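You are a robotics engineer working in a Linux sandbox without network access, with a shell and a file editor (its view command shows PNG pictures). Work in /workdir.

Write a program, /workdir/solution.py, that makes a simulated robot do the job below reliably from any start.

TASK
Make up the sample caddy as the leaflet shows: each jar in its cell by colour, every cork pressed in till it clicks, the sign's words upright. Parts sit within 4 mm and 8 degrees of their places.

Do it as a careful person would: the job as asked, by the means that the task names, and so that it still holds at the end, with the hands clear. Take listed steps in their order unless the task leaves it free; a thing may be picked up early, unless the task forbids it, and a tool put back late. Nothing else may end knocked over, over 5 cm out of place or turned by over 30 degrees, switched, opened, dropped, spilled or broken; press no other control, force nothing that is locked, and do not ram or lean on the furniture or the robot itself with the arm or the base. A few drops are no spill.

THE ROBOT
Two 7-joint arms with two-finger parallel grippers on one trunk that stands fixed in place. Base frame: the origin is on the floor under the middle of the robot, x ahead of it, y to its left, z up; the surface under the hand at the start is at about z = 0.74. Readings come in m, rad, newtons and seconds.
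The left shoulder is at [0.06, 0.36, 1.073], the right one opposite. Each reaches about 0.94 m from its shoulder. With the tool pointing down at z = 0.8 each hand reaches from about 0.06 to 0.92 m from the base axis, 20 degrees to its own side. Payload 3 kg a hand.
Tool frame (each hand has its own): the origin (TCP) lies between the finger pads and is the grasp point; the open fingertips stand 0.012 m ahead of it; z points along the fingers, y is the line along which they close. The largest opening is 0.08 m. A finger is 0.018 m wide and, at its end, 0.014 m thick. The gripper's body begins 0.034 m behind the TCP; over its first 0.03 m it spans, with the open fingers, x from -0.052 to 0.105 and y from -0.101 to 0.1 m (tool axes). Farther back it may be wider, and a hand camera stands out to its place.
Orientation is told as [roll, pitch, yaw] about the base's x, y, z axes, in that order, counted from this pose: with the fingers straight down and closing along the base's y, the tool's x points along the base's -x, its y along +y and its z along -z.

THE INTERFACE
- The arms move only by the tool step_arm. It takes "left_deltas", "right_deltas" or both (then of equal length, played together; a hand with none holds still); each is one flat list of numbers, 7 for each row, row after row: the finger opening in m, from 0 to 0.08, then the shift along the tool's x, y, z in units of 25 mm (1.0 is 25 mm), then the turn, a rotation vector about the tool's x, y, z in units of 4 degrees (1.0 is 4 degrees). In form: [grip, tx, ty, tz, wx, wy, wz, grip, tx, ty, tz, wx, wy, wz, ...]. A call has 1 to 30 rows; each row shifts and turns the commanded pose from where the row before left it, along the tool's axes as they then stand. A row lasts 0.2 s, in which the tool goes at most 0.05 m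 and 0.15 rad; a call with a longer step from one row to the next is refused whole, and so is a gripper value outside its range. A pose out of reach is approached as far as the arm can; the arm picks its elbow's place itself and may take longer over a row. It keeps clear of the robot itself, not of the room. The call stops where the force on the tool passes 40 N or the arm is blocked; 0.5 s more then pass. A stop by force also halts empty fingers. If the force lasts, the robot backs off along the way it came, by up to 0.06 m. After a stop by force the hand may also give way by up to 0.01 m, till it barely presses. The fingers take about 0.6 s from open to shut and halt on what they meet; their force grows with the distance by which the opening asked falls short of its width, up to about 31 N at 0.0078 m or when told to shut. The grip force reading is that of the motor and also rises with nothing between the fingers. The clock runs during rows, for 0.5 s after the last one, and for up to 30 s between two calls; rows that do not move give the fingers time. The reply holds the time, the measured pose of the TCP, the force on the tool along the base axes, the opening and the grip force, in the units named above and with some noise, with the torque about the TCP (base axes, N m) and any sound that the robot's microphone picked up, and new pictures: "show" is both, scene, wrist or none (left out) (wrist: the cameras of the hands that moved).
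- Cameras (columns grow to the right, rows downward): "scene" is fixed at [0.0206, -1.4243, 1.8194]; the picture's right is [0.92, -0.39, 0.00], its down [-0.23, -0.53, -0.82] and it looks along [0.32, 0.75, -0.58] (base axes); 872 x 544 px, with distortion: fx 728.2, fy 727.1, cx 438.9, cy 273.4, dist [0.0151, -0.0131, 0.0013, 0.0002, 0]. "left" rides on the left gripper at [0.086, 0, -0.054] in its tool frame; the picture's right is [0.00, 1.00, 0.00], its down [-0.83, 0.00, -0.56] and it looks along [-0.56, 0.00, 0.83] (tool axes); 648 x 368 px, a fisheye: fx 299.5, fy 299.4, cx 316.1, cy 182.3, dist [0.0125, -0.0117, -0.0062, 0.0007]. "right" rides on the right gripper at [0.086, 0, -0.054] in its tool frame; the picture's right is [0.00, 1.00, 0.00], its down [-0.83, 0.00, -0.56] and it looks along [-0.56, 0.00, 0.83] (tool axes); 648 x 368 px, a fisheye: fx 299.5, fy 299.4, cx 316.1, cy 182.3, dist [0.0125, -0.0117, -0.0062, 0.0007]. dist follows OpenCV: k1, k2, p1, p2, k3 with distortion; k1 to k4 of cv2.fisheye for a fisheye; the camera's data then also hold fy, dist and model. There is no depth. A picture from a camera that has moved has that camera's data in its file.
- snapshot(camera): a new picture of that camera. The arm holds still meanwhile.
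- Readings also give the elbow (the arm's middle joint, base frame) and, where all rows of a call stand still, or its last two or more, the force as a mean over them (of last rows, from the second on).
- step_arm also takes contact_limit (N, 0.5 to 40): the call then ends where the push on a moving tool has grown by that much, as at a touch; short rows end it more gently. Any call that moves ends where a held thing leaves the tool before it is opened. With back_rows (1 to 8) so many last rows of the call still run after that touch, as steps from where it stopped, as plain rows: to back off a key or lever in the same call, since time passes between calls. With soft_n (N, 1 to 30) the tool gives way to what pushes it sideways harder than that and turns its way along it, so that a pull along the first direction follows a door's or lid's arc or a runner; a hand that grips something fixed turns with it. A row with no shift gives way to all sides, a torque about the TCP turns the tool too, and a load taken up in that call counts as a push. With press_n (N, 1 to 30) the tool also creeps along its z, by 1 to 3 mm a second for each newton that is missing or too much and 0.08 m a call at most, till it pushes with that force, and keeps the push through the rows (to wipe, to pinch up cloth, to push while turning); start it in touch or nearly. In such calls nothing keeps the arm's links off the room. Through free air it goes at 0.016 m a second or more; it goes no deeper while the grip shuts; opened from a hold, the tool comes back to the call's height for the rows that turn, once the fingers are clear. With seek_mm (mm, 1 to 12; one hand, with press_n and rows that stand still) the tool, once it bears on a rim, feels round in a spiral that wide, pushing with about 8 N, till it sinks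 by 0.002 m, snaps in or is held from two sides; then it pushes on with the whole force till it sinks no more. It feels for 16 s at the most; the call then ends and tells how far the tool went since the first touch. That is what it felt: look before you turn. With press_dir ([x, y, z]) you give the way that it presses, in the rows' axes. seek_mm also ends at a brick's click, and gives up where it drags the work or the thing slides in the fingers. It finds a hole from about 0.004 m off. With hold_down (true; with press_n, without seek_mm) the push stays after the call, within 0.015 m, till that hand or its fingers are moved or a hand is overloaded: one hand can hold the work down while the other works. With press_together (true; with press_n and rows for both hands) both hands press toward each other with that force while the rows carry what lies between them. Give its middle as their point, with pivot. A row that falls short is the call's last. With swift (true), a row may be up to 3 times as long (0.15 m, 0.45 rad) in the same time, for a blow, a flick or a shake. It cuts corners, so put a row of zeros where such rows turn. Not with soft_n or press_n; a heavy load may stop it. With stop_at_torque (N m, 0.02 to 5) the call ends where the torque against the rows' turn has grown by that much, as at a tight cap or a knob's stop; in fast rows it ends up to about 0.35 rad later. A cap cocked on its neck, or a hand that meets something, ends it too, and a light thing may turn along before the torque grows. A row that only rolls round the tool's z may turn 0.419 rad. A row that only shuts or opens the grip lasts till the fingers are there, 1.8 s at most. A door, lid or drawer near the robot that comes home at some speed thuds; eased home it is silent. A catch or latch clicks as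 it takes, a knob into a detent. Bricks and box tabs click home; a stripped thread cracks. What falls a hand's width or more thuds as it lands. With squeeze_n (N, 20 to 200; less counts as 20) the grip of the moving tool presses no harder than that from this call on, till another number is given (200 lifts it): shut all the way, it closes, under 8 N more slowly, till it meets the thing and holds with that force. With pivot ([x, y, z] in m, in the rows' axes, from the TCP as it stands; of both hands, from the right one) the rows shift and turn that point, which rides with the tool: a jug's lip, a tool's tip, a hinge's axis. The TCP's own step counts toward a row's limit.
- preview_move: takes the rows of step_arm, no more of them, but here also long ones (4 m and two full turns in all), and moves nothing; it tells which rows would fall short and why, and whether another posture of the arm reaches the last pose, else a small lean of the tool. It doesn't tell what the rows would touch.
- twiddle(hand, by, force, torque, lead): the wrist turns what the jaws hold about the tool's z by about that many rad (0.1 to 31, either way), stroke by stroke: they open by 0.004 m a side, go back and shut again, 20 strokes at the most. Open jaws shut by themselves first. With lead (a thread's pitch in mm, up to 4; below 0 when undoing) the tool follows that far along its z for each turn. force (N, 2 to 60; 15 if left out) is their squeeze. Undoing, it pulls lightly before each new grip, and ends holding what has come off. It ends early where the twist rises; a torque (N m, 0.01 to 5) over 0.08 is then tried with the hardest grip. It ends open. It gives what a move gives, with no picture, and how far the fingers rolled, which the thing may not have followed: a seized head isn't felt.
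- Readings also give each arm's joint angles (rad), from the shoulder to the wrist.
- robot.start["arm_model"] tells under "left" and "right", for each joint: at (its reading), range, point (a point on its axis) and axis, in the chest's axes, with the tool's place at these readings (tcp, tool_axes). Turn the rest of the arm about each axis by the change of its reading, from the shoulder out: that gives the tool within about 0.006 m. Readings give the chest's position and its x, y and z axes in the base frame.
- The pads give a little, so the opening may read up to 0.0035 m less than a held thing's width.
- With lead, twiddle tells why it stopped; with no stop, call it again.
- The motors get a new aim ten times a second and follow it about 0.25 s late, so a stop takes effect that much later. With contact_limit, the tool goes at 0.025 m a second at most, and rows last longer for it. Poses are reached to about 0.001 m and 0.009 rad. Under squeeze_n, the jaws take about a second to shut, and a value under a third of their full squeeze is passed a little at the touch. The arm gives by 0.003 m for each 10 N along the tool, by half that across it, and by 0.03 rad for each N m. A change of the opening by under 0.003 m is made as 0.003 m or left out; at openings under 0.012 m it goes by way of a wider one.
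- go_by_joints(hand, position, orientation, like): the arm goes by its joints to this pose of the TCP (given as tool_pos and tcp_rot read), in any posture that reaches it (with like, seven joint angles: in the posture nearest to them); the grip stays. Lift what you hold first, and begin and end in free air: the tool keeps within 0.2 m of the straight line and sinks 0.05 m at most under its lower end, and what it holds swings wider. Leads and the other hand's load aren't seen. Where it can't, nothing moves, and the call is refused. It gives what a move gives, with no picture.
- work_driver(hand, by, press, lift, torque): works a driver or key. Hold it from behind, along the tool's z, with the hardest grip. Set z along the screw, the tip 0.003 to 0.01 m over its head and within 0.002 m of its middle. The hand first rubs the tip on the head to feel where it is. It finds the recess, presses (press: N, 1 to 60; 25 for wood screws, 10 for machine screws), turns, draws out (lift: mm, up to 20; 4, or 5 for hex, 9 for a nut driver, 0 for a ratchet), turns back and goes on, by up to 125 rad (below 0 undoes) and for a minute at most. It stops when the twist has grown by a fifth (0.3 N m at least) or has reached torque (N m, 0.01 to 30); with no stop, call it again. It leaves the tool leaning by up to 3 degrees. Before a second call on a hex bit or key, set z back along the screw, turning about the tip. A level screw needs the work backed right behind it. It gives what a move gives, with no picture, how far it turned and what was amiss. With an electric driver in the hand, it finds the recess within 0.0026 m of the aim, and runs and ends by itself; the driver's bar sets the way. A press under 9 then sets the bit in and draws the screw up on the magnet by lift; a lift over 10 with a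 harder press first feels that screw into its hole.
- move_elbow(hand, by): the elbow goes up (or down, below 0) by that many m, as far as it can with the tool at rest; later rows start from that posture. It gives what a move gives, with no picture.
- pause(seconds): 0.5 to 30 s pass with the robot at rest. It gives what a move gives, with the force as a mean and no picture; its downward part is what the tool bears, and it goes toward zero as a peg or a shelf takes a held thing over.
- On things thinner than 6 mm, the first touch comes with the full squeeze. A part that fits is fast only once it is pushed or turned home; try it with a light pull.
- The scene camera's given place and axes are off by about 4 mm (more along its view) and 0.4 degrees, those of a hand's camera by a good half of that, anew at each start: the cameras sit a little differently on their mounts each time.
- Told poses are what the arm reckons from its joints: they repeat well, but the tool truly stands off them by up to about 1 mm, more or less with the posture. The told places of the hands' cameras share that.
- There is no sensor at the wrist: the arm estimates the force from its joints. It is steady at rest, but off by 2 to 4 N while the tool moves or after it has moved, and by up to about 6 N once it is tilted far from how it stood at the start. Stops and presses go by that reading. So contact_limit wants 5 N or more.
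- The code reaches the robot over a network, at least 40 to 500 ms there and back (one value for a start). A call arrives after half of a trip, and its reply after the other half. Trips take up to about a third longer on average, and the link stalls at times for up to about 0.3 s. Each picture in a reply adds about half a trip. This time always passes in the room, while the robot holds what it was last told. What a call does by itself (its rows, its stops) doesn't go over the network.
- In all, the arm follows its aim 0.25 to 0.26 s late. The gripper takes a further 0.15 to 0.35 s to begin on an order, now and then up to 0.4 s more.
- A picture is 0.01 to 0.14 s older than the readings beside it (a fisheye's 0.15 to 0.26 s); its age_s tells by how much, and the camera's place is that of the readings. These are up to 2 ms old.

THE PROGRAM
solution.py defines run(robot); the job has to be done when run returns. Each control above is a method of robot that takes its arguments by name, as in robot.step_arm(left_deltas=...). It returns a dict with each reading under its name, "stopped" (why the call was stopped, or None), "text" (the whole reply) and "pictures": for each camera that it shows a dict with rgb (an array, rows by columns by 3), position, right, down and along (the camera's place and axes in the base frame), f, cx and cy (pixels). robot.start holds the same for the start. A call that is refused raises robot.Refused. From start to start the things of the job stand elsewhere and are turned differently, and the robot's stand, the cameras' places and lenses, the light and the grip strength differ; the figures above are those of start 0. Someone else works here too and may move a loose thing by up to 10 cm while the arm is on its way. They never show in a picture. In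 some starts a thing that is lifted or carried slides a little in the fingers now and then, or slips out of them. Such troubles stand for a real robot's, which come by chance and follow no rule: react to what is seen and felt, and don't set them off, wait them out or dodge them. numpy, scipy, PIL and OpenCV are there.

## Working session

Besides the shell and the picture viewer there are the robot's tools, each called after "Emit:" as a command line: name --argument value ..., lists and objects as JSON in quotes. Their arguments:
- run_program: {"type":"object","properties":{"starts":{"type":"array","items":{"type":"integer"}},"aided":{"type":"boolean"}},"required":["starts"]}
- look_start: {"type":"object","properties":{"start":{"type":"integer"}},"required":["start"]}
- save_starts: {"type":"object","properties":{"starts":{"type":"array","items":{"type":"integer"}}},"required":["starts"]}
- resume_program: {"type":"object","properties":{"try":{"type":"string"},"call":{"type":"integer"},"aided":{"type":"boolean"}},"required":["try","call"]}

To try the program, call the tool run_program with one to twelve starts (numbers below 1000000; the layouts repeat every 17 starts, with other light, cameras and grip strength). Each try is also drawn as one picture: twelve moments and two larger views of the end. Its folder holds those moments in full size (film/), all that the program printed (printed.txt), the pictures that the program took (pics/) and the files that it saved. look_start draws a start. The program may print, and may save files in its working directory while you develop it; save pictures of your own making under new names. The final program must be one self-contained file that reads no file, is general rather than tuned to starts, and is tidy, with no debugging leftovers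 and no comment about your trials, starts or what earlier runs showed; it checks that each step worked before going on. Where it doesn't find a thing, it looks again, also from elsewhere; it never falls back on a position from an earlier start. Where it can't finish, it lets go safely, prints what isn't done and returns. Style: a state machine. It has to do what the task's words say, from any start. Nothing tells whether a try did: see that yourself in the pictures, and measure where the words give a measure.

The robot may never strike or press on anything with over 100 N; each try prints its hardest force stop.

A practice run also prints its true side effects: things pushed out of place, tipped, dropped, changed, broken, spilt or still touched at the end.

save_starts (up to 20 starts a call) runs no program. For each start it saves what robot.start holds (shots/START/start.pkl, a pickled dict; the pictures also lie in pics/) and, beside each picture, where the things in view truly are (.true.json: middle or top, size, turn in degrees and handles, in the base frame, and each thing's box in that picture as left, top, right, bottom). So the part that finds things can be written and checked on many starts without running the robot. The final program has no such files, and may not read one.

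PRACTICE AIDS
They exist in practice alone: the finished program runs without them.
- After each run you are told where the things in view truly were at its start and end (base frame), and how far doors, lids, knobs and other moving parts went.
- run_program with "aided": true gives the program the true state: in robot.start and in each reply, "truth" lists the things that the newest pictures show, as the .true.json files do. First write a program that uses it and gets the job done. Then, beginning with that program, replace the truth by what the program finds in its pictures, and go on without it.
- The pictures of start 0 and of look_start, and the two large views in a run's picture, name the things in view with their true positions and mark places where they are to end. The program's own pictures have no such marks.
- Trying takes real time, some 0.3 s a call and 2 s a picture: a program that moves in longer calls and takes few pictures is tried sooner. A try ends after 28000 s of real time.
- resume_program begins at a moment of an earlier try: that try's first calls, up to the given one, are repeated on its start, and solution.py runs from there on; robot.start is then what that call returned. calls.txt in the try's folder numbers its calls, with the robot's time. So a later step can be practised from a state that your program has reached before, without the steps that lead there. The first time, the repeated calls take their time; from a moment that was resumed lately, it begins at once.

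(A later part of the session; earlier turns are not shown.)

```bash
cd /workdir; ls runs | tail -30; for r in runs/02[0-5]_start120; do echo "== $r"; grep -n "TRUE\|touch" $r/log.txt | head -60; done
```

```text
018_start103
018_start106
018_start107
018_start108
018_start109
018_start110
018_start112
018_start113
018_start115
018_start117
018_start118
019_start119
019_start120
019_start121
019_start122
019_start123
019_start124
019_start126
019_start128
019_start130
019_start131
019_start133
019_start135
020_start120
021_start120
022_start120
023_start120
024_start120
025_start120
026_start120
== runs/020_start120
2:[  1 268.6 c1]   TRUE start ([0.657, -0.107, 0.749], 90, -96.0, [0.748, 0.751])
5:[  2 270.8 c1] touch at inner corner height 1.8
9:[  5 274.3 c1]   TRUE 0.055 ([0.658, -0.107, 0.749], 90, -95.0, [0.748, 0.751])
11:[  6 275.8 c1]   TRUE 0.045 ([0.666, -0.107, 0.749], 90, -92.0, [0.748, 0.751])
13:[  7 276.9 c1]   TRUE 0.04 ([0.67, -0.106, 0.75], 90, -90.0, [0.748, 0.751])
15:[  8 277.9 c1]   TRUE 0.0375 ([0.671, -0.106, 0.749], 90, -90.0, [0.748, 0.751])
17:[  9 279.2 c1]   TRUE 10 ([0.672, -0.106, 0.749], 90, -90.0, [0.748, 0.751])
19:[ 10 280.5 c1]   TRUE 20 ([0.672, -0.106, 0.749], 90, -90.0, [0.748, 0.751])
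21:[ 11 282.6 c1]   TRUE 35 ([0.672, -0.106, 0.749], 90, -90.0, [0.748, 0.751])
23:[ 12 284.2 c1]   TRUE 50 ([0.672, -0.106, 0.749], 90, -90.0, [0.748, 0.751])
25:[ 13 285.8 c1]   TRUE 65 ([0.672, -0.106, 0.749], 90, -90.0, [0.748, 0.751])
27:[ 14 287.9 c1]   TRUE 80 ([0.672, -0.106, 0.749], 90, -90.0, [0.748, 0.751])
29:[ 15 289.3 c1]   TRUE 90 ([0.672, -0.106, 0.749], 90, -90.0, [0.748, 0.751])
31:[ 16 290.4 c1]   TRUE 97 ([0.672, -0.106, 0.749], 90, -90.0, [0.748, 0.751])
33:[ 17 292.3 c1]   TRUE released ([0.672, -0.106, 0.749], 90, -90.0, [0.748, 0.751])
== runs/021_start120
2:[  1 266.4 c0]   TRUE start ([0.657, -0.107, 0.749], 90, -96.0, [0.748, 0.751])
5:[  2 267.8 c0] touch 12.3
8:[  4 270.1 c0]   TRUE pinched ([0.657, -0.107, 0.749], 90, -96.0, [0.748, 0.751])
10:[  5 271.8 c0]   TRUE lifted ([0.657, -0.107, 0.749], 90, -96.0, [0.748, 0.751])
13:[  7 274.3 c0]   TRUE down ([0.657, -0.107, 0.749], 90, -96.0, [0.748, 0.751])
18:[ 10 283.1 c0] touch at inner corner height 1.7
22:[ 13 287.1 c0]   TRUE 0.045 ([0.667, -0.107, 0.749], 90, -90.0, [0.748, 0.751])
24:[ 14 288.5 c0]   TRUE 0.0385 ([0.672, -0.107, 0.749], 90, -90.0, [0.748, 0.751])
26:[ 15 289.6 c0]   TRUE 5 ([0.674, -0.107, 0.75], 87, -90.0, [0.748, 0.753])
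28:[ 16 290.7 c0]   TRUE 10 ([0.674, -0.107, 0.749], 90, -90.0, [0.748, 0.751])
30:[ 17 292.0 c0]   TRUE 20 ([0.674, -0.107, 0.749], 90, -90.0, [0.748, 0.751])
32:[ 18 293.9 c0]   TRUE released ([0.674, -0.107, 0.749], 90, -90.0, [0.748, 0.751])
35:[ 20 299.7 c0]   TRUE start ([0.39, 0.388, 0.741], 90, -60.0, [0.74, 0.743])
38:[ 21 301.6 c0] touch 0.4
40:[ 22 304.9 c0]   TRUE dragged ([0.44, 0.36, 0.741], 90, -90.0, [0.74, 0.743])
42:[ 23 306.6 c0]   TRUE left ([0.44, 0.359, 0.741], 90, -90.0, [0.74, 0.743])
== runs/022_start120
2:[  1 266.4 c0]   TRUE start ([0.657, -0.107, 0.749], 90, -96.0, [0.748, 0.751])
6:[  3 268.8 c0] touch 12.0
8:[  4 270.3 c0]   TRUE pinched ([0.657, -0.107, 0.749], 90, -96.0, [0.748, 0.751])
10:[  5 272.0 c0]   TRUE lifted ([0.657, -0.107, 0.749], 90, -96.0, [0.748, 0.751])
12:[  6 276.2 c0]   TRUE start ([0.39, 0.388, 0.741], 90, -60.0, [0.74, 0.743])
16:[  8 278.9 c0] touch 0.2
18:[  9 283.6 c0]   TRUE dragged ([0.4, 0.204, 0.741], 90, 0.0, [0.74, 0.743])
20:[ 10 285.3 c0]   TRUE left ([0.4, 0.204, 0.741], 90, 0.0, [0.74, 0.743])
25:[ 13 289.4 c0] touch at inner corner height 0.7
29:[ 16 292.7 c0]   TRUE pushed ([0.401, 0.201, 0.741], 90, 0.0, [0.74, 0.743])
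31:[ 17 294.0 c0]   TRUE no stop ([0.401, 0.192, 0.741], 90, 0.0, [0.74, 0.743])
36:[ 21 299.2 c0]   TRUE at stop ([0.4, 0.173, 0.741], 90, 0.0, [0.74, 0.743])
39:[ 22 300.1 c0]   TRUE 2 ([0.4, 0.173, 0.742], 91, 0.0, [0.74, 0.745])
41:[ 23 301.2 c0]   TRUE 5 ([0.401, 0.172, 0.746], 94, 0.0, [0.74, 0.752])
43:[ 24 302.7 c0]   TRUE 10 ([0.401, 0.171, 0.751], 100, 0.0, [0.74, 0.762])
46:[ 25 304.2 c0]   TRUE shut ([0.401, 0.162, 0.741], 90, -1.0, [0.74, 0.743])
48:[ 26 305.9 c0]   TRUE up ([0.401, 0.162, 0.741], 90, -1.0, [0.74, 0.743])
55:[ 31 322.7 c1]   TRUE start ([0.398, -0.128, 0.745], 90, -79.0, [0.739, 0.751])
59:[ 33 325.9 c1] touch 0.1
61:[ 34 327.2 c1]   TRUE shut ([0.398, -0.128, 0.745], 90, -78.0, [0.739, 0.751])
63:[ 35 328.9 c1]   TRUE lifted ([0.398, -0.128, 0.825], 90, -78.0, [0.819, 0.831])
== runs/023_start120
2:[  1 266.4 c0]   TRUE start ([0.657, -0.107, 0.749], 90, -96.0, [0.748, 0.751])
6:[  3 269.2 c0] touch 0.4
8:[  4 270.9 c0]   TRUE dragged ([0.633, -0.107, 0.749], 90, -97.0, [0.748, 0.751])
10:[  5 275.0 c0]   TRUE left ([0.633, -0.107, 0.749], 90, -97.0, [0.748, 0.751])
14:[  7 277.8 c0] touch 3.0
16:[  8 279.3 c0]   TRUE pinched ([0.622, -0.106, 0.749], 90, -96.0, [0.748, 0.751])
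18:[  9 281.1 c0]   TRUE lifted ([0.622, -0.106, 0.749], 90, -96.0, [0.748, 0.751])
20:[ 10 285.3 c0]   TRUE start ([0.39, 0.388, 0.741], 90, -60.0, [0.74, 0.743])
24:[ 12 288.0 c0] touch 0.7
26:[ 13 292.7 c0]   TRUE dragged ([0.401, 0.204, 0.741], 90, 0.0, [0.74, 0.743])
28:[ 14 294.4 c0]   TRUE left ([0.401, 0.204, 0.741], 90, 0.0, [0.74, 0.743])
33:[ 17 298.5 c0] touch at inner corner height 0.7
37:[ 20 301.6 c0]   TRUE pushed ([0.401, 0.2, 0.741], 90, 0.0, [0.74, 0.743])
39:[ 21 302.9 c0]   TRUE no stop ([0.401, 0.194, 0.741], 90, 0.0, [0.74, 0.743])
44:[ 25 308.3 c0]   TRUE at stop ([0.4, 0.174, 0.741], 90, 0.0, [0.74, 0.743])
47:[ 26 309.2 c0]   TRUE 2 ([0.4, 0.172, 0.742], 91, 0.0, [0.74, 0.745])
49:[ 27 310.3 c0]   TRUE 5 ([0.401, 0.172, 0.746], 95, 0.0, [0.74, 0.752])
51:[ 28 311.8 c0]   TRUE 10 ([0.401, 0.171, 0.751], 100, 0.0, [0.74, 0.762])
53:[ 29 314.6 c0]   TRUE 20 ([0.401, 0.172, 0.741], 90, 0.0, [0.74, 0.743])
55:[ 30 316.9 c0]   TRUE 35 ([0.401, 0.172, 0.741], 90, 0.0, [0.74, 0.743])
57:[ 31 318.9 c0]   TRUE 50 ([0.401, 0.172, 0.741], 90, 0.0, [0.74, 0.743])
59:[ 32 321.4 c1]   TRUE 62 ([0.401, 0.172, 0.741], 90, 0.0, [0.74, 0.743])
61:[ 33 322.6 c1]   TRUE 66 ([0.401, 0.172, 0.741], 90, 0.0, [0.74, 0.743])
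64:[ 34 324.1 c1]   TRUE 0.056 ([0.401, 0.172, 0.741], 90, 0.0, [0.74, 0.743])
66:[ 35 325.6 c1]   TRUE 0.032 ([0.401, 0.172, 0.741], 90, 0.0, [0.74, 0.743])
68:[ 36 327.0 c1]   TRUE 0.012 ([0.401, 0.172, 0.741], 90, 0.0, [0.74, 0.743])
70:[ 37 328.2 c1]   TRUE shut ([0.401, 0.172, 0.741], 90, 0.0, [0.74, 0.743])
72:[ 38 330.0 c1]   TRUE up ([0.401, 0.172, 0.741], 90, 0.0, [0.74, 0.743])
74:[ 39 332.4 c1]   TRUE held ([0.401, 0.172, 0.741], 90, 0.0, [0.74, 0.743])
81:[ 43 346.4 c1]   TRUE start ([0.398, -0.128, 0.745], 90, -79.0, [0.739, 0.751])
85:[ 45 348.8 c1] touch 14.5
87:[ 46 350.2 c1]   TRUE shut ([0.398, -0.128, 0.745], 90, -79.0, [0.739, 0.751])
89:[ 47 351.9 c1]   TRUE lifted ([0.398, -0.128, 0.745], 90, -79.0, [0.739, 0.751])
== runs/024_start120
2:[  1 266.4 c0]   TRUE start ([0.657, -0.107, 0.749], 90, -96.0, [0.748, 0.751])
6:[  3 269.4 c0] touch 0.3
8:[  4 271.0 c0]   TRUE dragged ([0.636, -0.106, 0.749], 90, -97.0, [0.748, 0.751])
10:[  5 275.1 c0]   TRUE left ([0.636, -0.106, 0.749], 90, -97.0, [0.748, 0.751])
14:[  7 277.9 c0] touch 0.4
16:[  8 279.5 c0]   TRUE pinched ([0.636, -0.106, 0.75], 90, -97.0, [0.748, 0.751])
18:[  9 281.2 c0]   TRUE lifted ([0.636, -0.106, 0.81], 90, -97.0, [0.808, 0.811])
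20:[ 10 285.8 c0]   TRUE over caddy ([0.399, -0.074, 0.806], 90, 178.0, [0.804, 0.807])
24:[ 12 288.7 c0] touch 0.3
27:[ 14 291.7 c0]   TRUE laid ([0.399, -0.073, 0.785], 90, 178.0, [0.784, 0.787])
33:[ 17 296.8 c0]   TRUE under ([0.399, -0.073, 0.785], 90, 178.0, [0.784, 0.787])
35:[ 18 297.9 c0]   TRUE 11.653285959271964 ([0.398, -0.07, 0.788], 98, 179.0, [0.784, 0.792])
37:[ 19 299.0 c0]   TRUE 23.306571918543927 ([0.398, -0.066, 0.79], 104, 180.0, [0.784, 0.796])
39:[ 20 300.1 c0]   TRUE 34.95985787781589 ([0.399, -0.061, 0.793], 111, 180.0, [0.784, 0.801])
41:[ 21 301.1 c0]   TRUE G ([0.399, -0.062, 0.791], 106, 180.0, [0.784, 0.798])
43:[ 22 302.4 c0]   TRUE shut ([0.397, -0.05, 0.785], 90, 172.0, [0.784, 0.787])
45:[ 23 305.1 c0]   TRUE upright ([0.397, -0.05, 0.785], 90, 172.0, [0.784, 0.787])
51:[ 27 317.9 c1]   TRUE start ([0.39, 0.388, 0.741], 90, -60.0, [0.74, 0.743])
55:[ 29 320.6 c1] touch 0.4
57:[ 30 325.4 c1]   TRUE dragged ([0.401, 0.204, 0.741], 90, -1.0, [0.74, 0.743])
59:[ 31 327.1 c1]   TRUE left ([0.4, 0.204, 0.741], 90, -1.0, [0.74, 0.743])
65:[ 34 333.7 c1] touch 0.3
67:[ 35 336.6 c1]   TRUE at stop ([0.401, 0.173, 0.742], 90, 0.0, [0.74, 0.743])
70:[ 36 337.9 c1]   TRUE 5 ([0.401, 0.172, 0.746], 94, 0.0, [0.74, 0.752])
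72:[ 37 339.4 c1]   TRUE 12 ([0.4, 0.169, 0.755], 103, 0.0, [0.74, 0.769])
74:[ 38 342.1 c1]   TRUE 25 ([0.4, 0.164, 0.767], 116, 0.0, [0.74, 0.793])
76:[ 39 344.6 c1]   TRUE 40 ([0.401, 0.155, 0.778], 130, 0.0, [0.74, 0.817])
78:[ 40 346.9 c1]   TRUE 55 ([0.401, 0.143, 0.789], 147, 0.0, [0.74, 0.838])
80:[ 41 349.6 c1]   TRUE 70 ([0.401, 0.131, 0.795], 160, 0.0, [0.74, 0.849])
82:[ 42 352.0 c1]   TRUE 85 ([0.401, 0.117, 0.797], 174, 0.0, [0.74, 0.855])
84:[ 43 353.5 c1]   TRUE 92 ([0.401, 0.111, 0.798], 178, 0.0, [0.74, 0.855])
86:[ 44 355.6 c1]   TRUE 100 ([0.401, 0.169, 0.741], 90, 0.0, [0.74, 0.743])
89:[ 45 357.4 c1]   TRUE up ([0.401, 0.169, 0.741], 90, 0.0, [0.74, 0.743])
91:[ 46 360.4 c1]   TRUE parked ([0.401, 0.169, 0.741], 90, 0.0, [0.74, 0.743])
96:[ 49 368.1 c1] touch 0.5
98:[ 50 369.4 c1]   TRUE shut ([0.398, -0.128, 0.745], 90, -79.0, [0.738, 0.752])
103:[ 54 377.8 c1]   TRUE moved ([0.438, -0.25, 0.745], 90, -10.0, [0.739, 0.752])
108:[ 60 391.6 c2]   TRUE start ([0.438, -0.25, 0.745], 90, -10.0, [0.739, 0.752])
112:[ 62 394.6 c2] touch 0.1
114:[ 63 395.9 c2]   TRUE shut ([0.44, -0.25, 0.746], 90, -10.0, [0.739, 0.752])
116:[ 64 397.6 c2]   TRUE lifted ([0.439, -0.25, 0.825], 90, -10.0, [0.819, 0.832])
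132:[ 72 426.7 c2]     TEXT ['the right tool went since the first touch: [-0.0005, -0.0029, -0.0021]']
== runs/025_start120
```

```bash
cd /workdir; grep -v "settle\|cork 0" runs/026_start120/log.txt | sed -n '/resumed/,$p' | cut -c1-230 | head -150
```

```text
[ 83 261.8 c11] ---- resumed []
[ 83 261.8 c11] == find_fallen sign
[ 84 276.8 c12]   play l 11 L  [443.8 392.3 946.6] err [0.3 0.4 0.0] [-0.14 -0.18 0.02] w 79.8 F [0.2, -2.2, 0.0] j3 -0.4  | true [390 388 741] tilt 90 yaw -60.0
[ 85 281.0 c12]   play l 14 L  [444.1 345.2 946.5] err [-0.4 0.3 -0.1] [0.03 -0.20 -0.22] w 79.8 F [0.3, 1.2, -0.9] j3 -0.1  | true [390 388 741] tilt 90 yaw -60.0
[ 85 281.0 c31]     fallen 0.96 [389.7 386.0 741.5] lean 90 x -60
[ 85 281.0 c31]     fallen 0.89 [390.7 387.1 742.2] lean 90 x -61
[ 85 281.0 c31]     fallen 0.75 [389.3 383.1 749.5] lean 90 x -59
[ 85 281.0 c31]   see_fallen sign centre [389.7 386.0 741.5] lean 90 x-heading -60 top-heading -150  | vs truth [-0.3 -2.0 0.5] tilt 90 yaw -60.0
[ 85 281.0 c34]     round 0.80 [524.5 184.1 740.9] tilt 0.0 yaw -0.0
[ 85 281.0 c35]     round 0.64 [553.6 446.8 747.3] tilt 0.0 yaw 0.0
[ 85 281.0 c35]     round 0.32 [704.6 293.7 748.9] tilt 62.0 yaw -179.6
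[ 85 281.0 c36]     round 0.58 [586.4 461.5 762.0] tilt 180.0 yaw -180.0
[ 85 281.0 c37]     round 0.63 [635.9 430.3 770.9] tilt 180.0 yaw -180.0
[ 85 281.0 c38]     round 0.66 [752.2 539.6 747.2] tilt 0.0 yaw 0.0
[ 85 281.0 c38]     round 0.00 [708.3 363.5 756.9] tilt 62.0 yaw 0.0
[ 85 281.0 c39]     round 0.48 [662.8 477.3 750.9] tilt 60.9 yaw -158.0
[ 85 281.0 c40]     round 0.60 [744.3 283.6 749.1] tilt 61.7 yaw 160.0
[ 85 281.0 c41]     round 0.37 [715.8 465.1 757.4] tilt 90.1 yaw -2.9
[ 85 281.0 c42]     round 0.41 [719.0 333.7 749.0] tilt 62.4 yaw -179.2
[ 85 281.0 c43]     round 0.45 [574.2 507.4 758.8] tilt 61.7 yaw -119.3
[ 85 281.0 c43] == retrieve sign
[ 86 315.3 c43]   play l 14 L  [417.0 412.9 865.9] err [-0.0 0.1 0.2] [-0.15 -0.17 0.10] w 79.8 F [-0.3, -0.6, 0.8] j3 -0.4  | true [390 388 741] tilt 90 yaw -60.0
[ 87 319.8 c43]   play l 15 L  [420.9 364.4 865.9] err [-0.3 0.1 0.2] [-0.07 -0.09 0.17] w 79.8 F [1.5, -1.1, -0.4] j3 -0.1  | true [390 388 741] tilt 90 yaw -60.0
[ 87 319.8 c51]     fallen 0.98 [392.5 387.4 741.5] lean 90 x -60
[ 87 319.8 c51]     fallen 0.84 [392.5 388.3 741.5] lean 90 x -58
[ 87 319.8 c51]     fallen 0.84 [393.0 387.7 741.5] lean 90 x -60
[ 87 319.8 c51]   see_fallen sign centre [392.5 387.4 741.5] lean 90 x-heading -60 top-heading -150  | vs truth [2.5 -0.6 0.5] tilt 90 yaw -60.0
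[ 87 319.8 c51]   < scoop False
[ 87 319.8 c51]   < scoop False
[ 87 319.8 c51]   < scoop False
[ 87 319.8 c51]   < scoop False
[ 87 319.8 c51]   < scoop False
[ 87 319.8 c51]   < scoop False
[ 87 319.8 c51]   < take_fallen False
[ 87 319.8 c51] == tip_up sign
[ 87 319.8 c51] == drag sign
[ 88 331.0 c52]   play l 7   [395.8 389.3 771.8] err [-0.3 -0.1 0.5] [-0.29 -0.04 0.05] w 51.8 F [0.9, 0.3, 0.1] j3 -0.2  | true [390 388 741] tilt 90 yaw -60.0
[ 89 334.4 c52]   play l 12  {'contact_limit': 7} [396.9 389.5 757.8] err [0.8 0.1 -0.0] [-0.18 -0.11 0.03] w 51.8 F [-0.2, -0.1, 2.5] j3 -0.2  | true [390 388 741] tilt 90 yaw -60.0
[ 89 334.4 c52]     TEXT ['stopped in row 12 (left hand): TOUCH']
[ 91 344.6 c52]   play l 44  {'press_n': 8} [402.7 179.9 757.4] err [1.7 2.4 -0.4] [-0.06 0.00 0.21] w 51.8 F [2.5, 6.5, 9.3] j3 -0.1  | true [404 189 741] tilt 90 yaw -173.0
[ 92 345.7 c52]   play l 2   [402.0 177.8 804.3] err [0.0 0.0 0.0] [-0.00 -0.11 0.29] w 51.8 F [3.0, 0.0, 0.4] j3 -0.1  | true [404 189 741] tilt 90 yaw -173.0
[ 92 345.7 c52]   < slide True
[ 92 345.7 c52] == retrieve sign
[ 93 348.4 c52]   play l 7 L  [400.8 188.9 867.3] err [-0.0 0.5 0.5] [-0.04 -0.20 0.26] w 79.8 F [0.3, -1.0, 0.0] j3 -0.1  | true [404 189 741] tilt 90 yaw -173.0
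[ 94 352.7 c52]   play l 14 L  [398.1 183.2 867.1] err [0.1 0.3 0.3] [-0.25 -0.18 0.08] w 79.8 F [2.6, 0.0, 0.5] j3 0.0  | true [404 189 741] tilt 90 yaw -173.0
[ 94 352.7 c59]     fallen 0.98 [404.1 187.4 742.6] lean 90 x -173
[ 94 352.7 c59]     fallen 0.93 [403.9 187.7 744.0] lean 89 x -173
[ 94 352.7 c59]     fallen 0.72 [401.0 186.8 741.5] lean 90 x -173
[ 94 352.7 c59]   see_fallen sign centre [404.1 187.4 742.6] lean 90 x-heading -173 top-heading 97  | vs truth [0.1 -1.6 1.6] tilt 90 yaw -173.0
[ 94 352.7 c59]   < scoop False
[ 94 352.7 c59]   < scoop False
[ 94 352.7 c59]   < scoop False
[ 94 352.7 c59]   < scoop False
[ 94 352.7 c59]   < scoop False
[ 94 352.7 c59]   < scoop False
[ 94 352.7 c59]   < take_fallen False
[ 94 352.7 c59] == tip_up sign
[ 95 365.1 c59]   play l 18   [411.6 266.5 766.7] err [-0.2 -0.2 0.2] [-0.19 -0.11 0.15] w 59.8 F [3.7, -0.2, 0.1] j3 -0.1  | true [404 189 741] tilt 90 yaw -173.0
[ 96 368.0 c59]   play l 12  {'contact_limit': 7} [411.1 266.6 752.8] err [-0.7 -0.1 0.0] [-0.19 0.00 0.21] w 59.8 F [1.8, 0.7, 1.6] j3 -0.1  | true [404 189 741] tilt 90 yaw -173.0
[ 96 368.0 c59]     TEXT ['stopped in row 11 (left hand): TOUCH']
[ 98 381.2 c59]   play l 59   [410.9 116.6 860.7] err [-0.0 -0.3 0.9] [-0.08 -0.11 0.09] w 59.8 F [1.0, 2.4, 0.7] j3 0.1  | true [398 172 741] tilt 90 yaw -180.0
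[ 99 383.6 c59]   play l 8   [411.3 131.5 910.4] err [0.3 -0.4 0.6] [-0.19 -0.11 0.15] w 59.8 F [1.6, -0.2, -1.6] j3 0.1  | true [398 172 741] tilt 90 yaw -180.0
[ 99 383.6 c59] == retrieve sign
[100 386.1 c59]   play l 5 L  [410.3 115.8 921.6] err [0.6 -0.9 0.2] [-0.17 -0.04 0.36] w 79.8 F [2.4, -1.2, 0.3] j3 0.2  | true [398 172 741] tilt 90 yaw -180.0
[101 390.4 c60]   play l 14 L  [406.3 110.8 922.0] err [0.2 -0.8 0.6] [-0.17 -0.01 0.23] w 79.8 F [2.3, -0.2, 0.8] j3 0.3  | true [398 172 741] tilt 90 yaw -180.0
[101 390.4 c67]     fallen 0.64 [400.5 90.1 741.5] lean 90 x 166
[101 390.4 c67]     fallen 0.62 [393.6 65.3 785.5] lean 90 x -90
[101 390.4 c67]     fallen 0.60 [393.6 65.3 785.5] lean 90 x 90
[101 390.4 c67]   see_fallen sign centre [400.5 90.1 741.5] lean 90 x-heading 166 top-heading 76 
[101 390.4 c67]   < scoop False
[101 390.4 c67]   < scoop False
[101 390.4 c67]   < scoop False
[101 390.4 c67]   < scoop False
[101 390.4 c67]   < scoop False
[101 390.4 c67]   < scoop False
[101 390.4 c67]   < take_fallen False
[101 390.4 c67] == tip_up sign
[101 390.4 c67] == drag sign
[101 390.4 c68]   < slide False
[101 390.4 c68] TROUBLE the sign cannot be moved
[101 390.4 c68] == recover sign
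[102 401.5 c68]   play l 6  {'contact_limit': 25} [405.7 111.4 971.2] err [-0.4 -0.2 -0.2] [-0.17 -0.01 0.18] w 79.8 F [3.0, 0.0, -0.6] j3 0.3  | true [398 172 741] tilt 90 yaw -180.0
[102 401.5 c68] == find_fallen sign
[103 405.6 c68]   play l 14 L  [393.2 125.9 946.4] err [0.1 -0.1 -0.2] [-0.30 0.05 0.42] w 79.8 F [3.3, 0.6, 1.6] j3 0.1  | true [398 172 741] tilt 90 yaw -180.0
[104 409.9 c68]   play l 14 L  [364.0 88.8 946.5] err [0.1 -0.3 -0.1] [-0.23 -0.01 0.23] w 79.8 F [2.1, 1.5, 0.7] j3 0.3  | true [398 172 741] tilt 90 yaw -180.0
[104 409.9 c89]     fallen 0.71 [393.2 48.3 785.5] lean 90 x 90
[104 409.9 c89]     fallen 0.71 [393.2 48.3 785.5] lean 90 x 90
[104 409.9 c89]     fallen 0.71 [393.2 48.3 785.5] lean 90 x 90
[104 409.9 c89]   see_fallen sign centre [393.2 48.3 785.5] lean 90 x-heading 90 top-heading -0 
[104 409.9 c93]     round 0.79 [520.2 57.5 739.7] tilt 0.0 yaw -0.0
[104 409.9 c94]     round 0.79 [667.0 35.9 748.4] tilt 61.7 yaw 162.8
[104 409.9 c95]     round 0.47 [672.7 284.6 764.3] tilt 91.9 yaw -179.6
[104 409.9 c95]     round 0.00 [613.5 -74.0 739.0] tilt 0.0 yaw 0.0
[104 409.9 c96]     round 0.47 [380.8 -99.0 751.0] tilt 61.8 yaw 142.0
[104 409.9 c96]     round 0.60 [452.0 -86.5 759.0] tilt 61.1 yaw 143.3
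[104 409.9 c98]     round 0.62 [555.1 -2.5 756.3] tilt 93.8 yaw -86.1
[104 409.9 c98]     round 0.46 [547.7 282.8 751.0] tilt 62.6 yaw -121.1
[104 409.9 c99]     round 0.09 [588.5 -92.0 739.0] tilt 0.0 yaw 0.0
[104 409.9 c99]     round 0.10 [606.5 303.5 750.4] tilt 62.0 yaw -160.0
[104 409.9 c100]     round 0.26 [487.3 -68.7 750.9] tilt 61.5 yaw 102.4
[104 409.9 c101]     round 0.46 [458.8 84.8 758.9] tilt 62.0 yaw 100.4
[104 409.9 c101] == retrieve sign
[105 444.1 c101]   play l 14 L  [393.3 52.6 909.2] err [0.7 -0.4 -0.5] [-0.11 -0.01 0.47] w 79.8 F [0.7, -0.1, 2.4] j3 0.3  | true [398 172 741] tilt 90 yaw -180.0
[106 448.4 c101]   play l 14 L  [389.2 47.9 909.3] err [0.8 -0.6 -0.4] [-0.24 -0.16 0.40] w 79.8 F [0.6, 1.4, 1.5] j3 0.3  | true [398 172 741] tilt 90 yaw -180.0
[106 448.4 c109]     fallen 0.79 [393.3 48.0 785.5] lean 90 x 90
[106 448.4 c109]     fallen 0.69 [393.3 48.0 785.5] lean 90 x -90
[106 448.4 c109]     fallen 0.69 [393.3 48.0 785.5] lean 90 x -90
[106 448.4 c109]   see_fallen sign centre [393.3 48.0 785.5] lean 90 x-heading 90 top-heading -0 
[106 448.4 c109]   < scoop False
[106 448.4 c109]   < scoop False
[106 448.4 c109]   < scoop False
[106 448.4 c109]   < scoop False
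[106 448.4 c109]   < scoop False
[106 448.4 c109]   < scoop False
[106 448.4 c109]   < take_fallen False
[106 448.4 c109] == tip_up sign
[106 448.4 c109] == drag sign
[107 463.7 c110]   play l 27   [394.0 47.4 812.0] err [0.7 -0.6 -1.0] [-0.11 -0.11 0.24] w 51.8 F [1.8, -0.1, 1.2] j3 0.4  | true [398 172 741] tilt 90 yaw -180.0
[108 466.8 c110]   play l 12  {'contact_limit': 7} [393.8 47.0 795.6] err [0.5 -1.0 -0.4] [-0.11 -0.11 0.24] w 51.8 F [1.0, 1.1, 0.6] j3 0.4  | true [398 172 741] tilt 90 yaw -180.0
[110 475.3 c110]   play l 35  {'press_n': 8} [401.1 180.2 773.6] err [0.1 -1.4 -22.4] [0.00 -0.00 -0.07] w 51.8 F [2.7, 0.2, -0.1] j3 0.0  | true [360 303 741] tilt 90 yaw -158.0
[111 476.4 c110]   play l 2   [401.0 181.5 823.6] err [-0.1 1.3 0.0] [0.00 -0.00 0.04] w 51.8 F [2.1, -1.1, -1.5] j3 0.1  | true [360 303 741] tilt 90 yaw -158.0
[111 476.4 c110]   < slide True
[111 476.4 c110] == retrieve sign
[112 479.4 c110]   play l 6 L  [399.2 185.3 885.1] err [-0.1 0.7 -0.2] [-0.10 0.08 0.41] w 79.8 F [-0.8, -1.1, 1.1] j3 0.1  | true [360 303 741] tilt 90 yaw -158.0
[113 483.7 c110]   play l 14 L  [396.7 179.9 885.0] err [0.3 0.7 -0.3] [-0.26 -0.17 0.23] w 79.8 F [2.3, -0.4, 0.2] j3 0.3  | true [360 303 741] tilt 90 yaw -158.0
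[113 483.7 c120]     fallen 0.70 [428.1 190.6 741.5] lean 90 x 112
[113 483.7 c120]     fallen 0.70 [428.1 190.6 741.5] lean 90 x 112
[113 483.7 c120]     fallen 0.69 [402.1 186.0 785.5] lean 90 x -68
[113 483.7 c120]   see_fallen sign centre [428.1 190.6 741.5] lean 90 x-heading 112 top-heading 22 
[113 483.7 c120]   < scoop False
[113 483.7 c120]   < scoop False
[113 483.7 c120]   < scoop False
[113 483.7 c120]   < scoop False
[113 483.7 c120]   < scoop False
[113 483.7 c120]   < scoop False
[113 483.7 c120]   < take_fallen False
[113 483.7 c120] == tip_up sign
[113 483.7 c120] == drag sign
[114 501.0 c121]   play l 27   [428.6 191.7 767.6] err [0.0 0.0 0.0] [-0.11 -0.04 0.21] w 51.8 F [1.9, 0.4, 1.5] j3 0.2  | true [360 303 741] tilt 90 yaw -158.0
[115 502.5 c121]   play l 11  {'contact_limit': 7} [428.3 191.1 766.2] err [-0.3 -0.5 0.0] [-0.11 -0.04 0.32] w 51.8 F [0.4, -0.6, 2.3] j3 0.2  | true [360 303 741] tilt 90 yaw -158.0
[115 502.5 c121]     TEXT ['stopped in row 4 (left hand): TOUCH']
[116 508.5 c121]   play l 28  {'press_n': 8} [400.6 209.6 766.6] err [0.0 0.0 0.0] [0.00 0.00 0.00] w 51.7 F [2.7, -0.6, 0.3] j3 -0.0  | true [358 306 741] tilt 90 yaw -155.0
[116 508.5 c121]     TEXT ['stopped in row 27 (left hand): the force on the tool passed its limit at 40 N (the readings are from after the']
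[117 509.6 c121]   play l 2   [401.2 209.6 816.1] err [0.6 0.0 -0.5] [-0.00 -0.06 0.00] w 51.8 F [2.6, -1.3, 0.8] j3 -0.0  | true [358 306 741] tilt 90 yaw -155.0
[117 509.6 c121]   < slide True
[117 509.6 c121] == retrieve sign
[118 512.5 c121]   play l 6 L  [399.6 214.4 878.2] err [1.1 0.5 -0.1] [0.08 0.36 0.11] w 79.8 F [0.0, -0.5, 2.3] j3 -0.0  | true [358 306 741] tilt 90 yaw -155.0
[119 516.8 c121]   play l 14 L  [396.8 208.1 878.2] err [0.8 -0.1 -0.1] [-0.14 0.08 0.16] w 79.8 F [2.5, -0.9, 1.0] j3 0.1  | true [358 306 741] tilt 90 yaw -155.0
[119 516.8 c131]     fallen 0.69 [416.2 182.3 741.5] lean 90 x -64
[119 516.8 c131]     fallen 0.69 [409.2 192.8 785.5] lean 90 x -64
```

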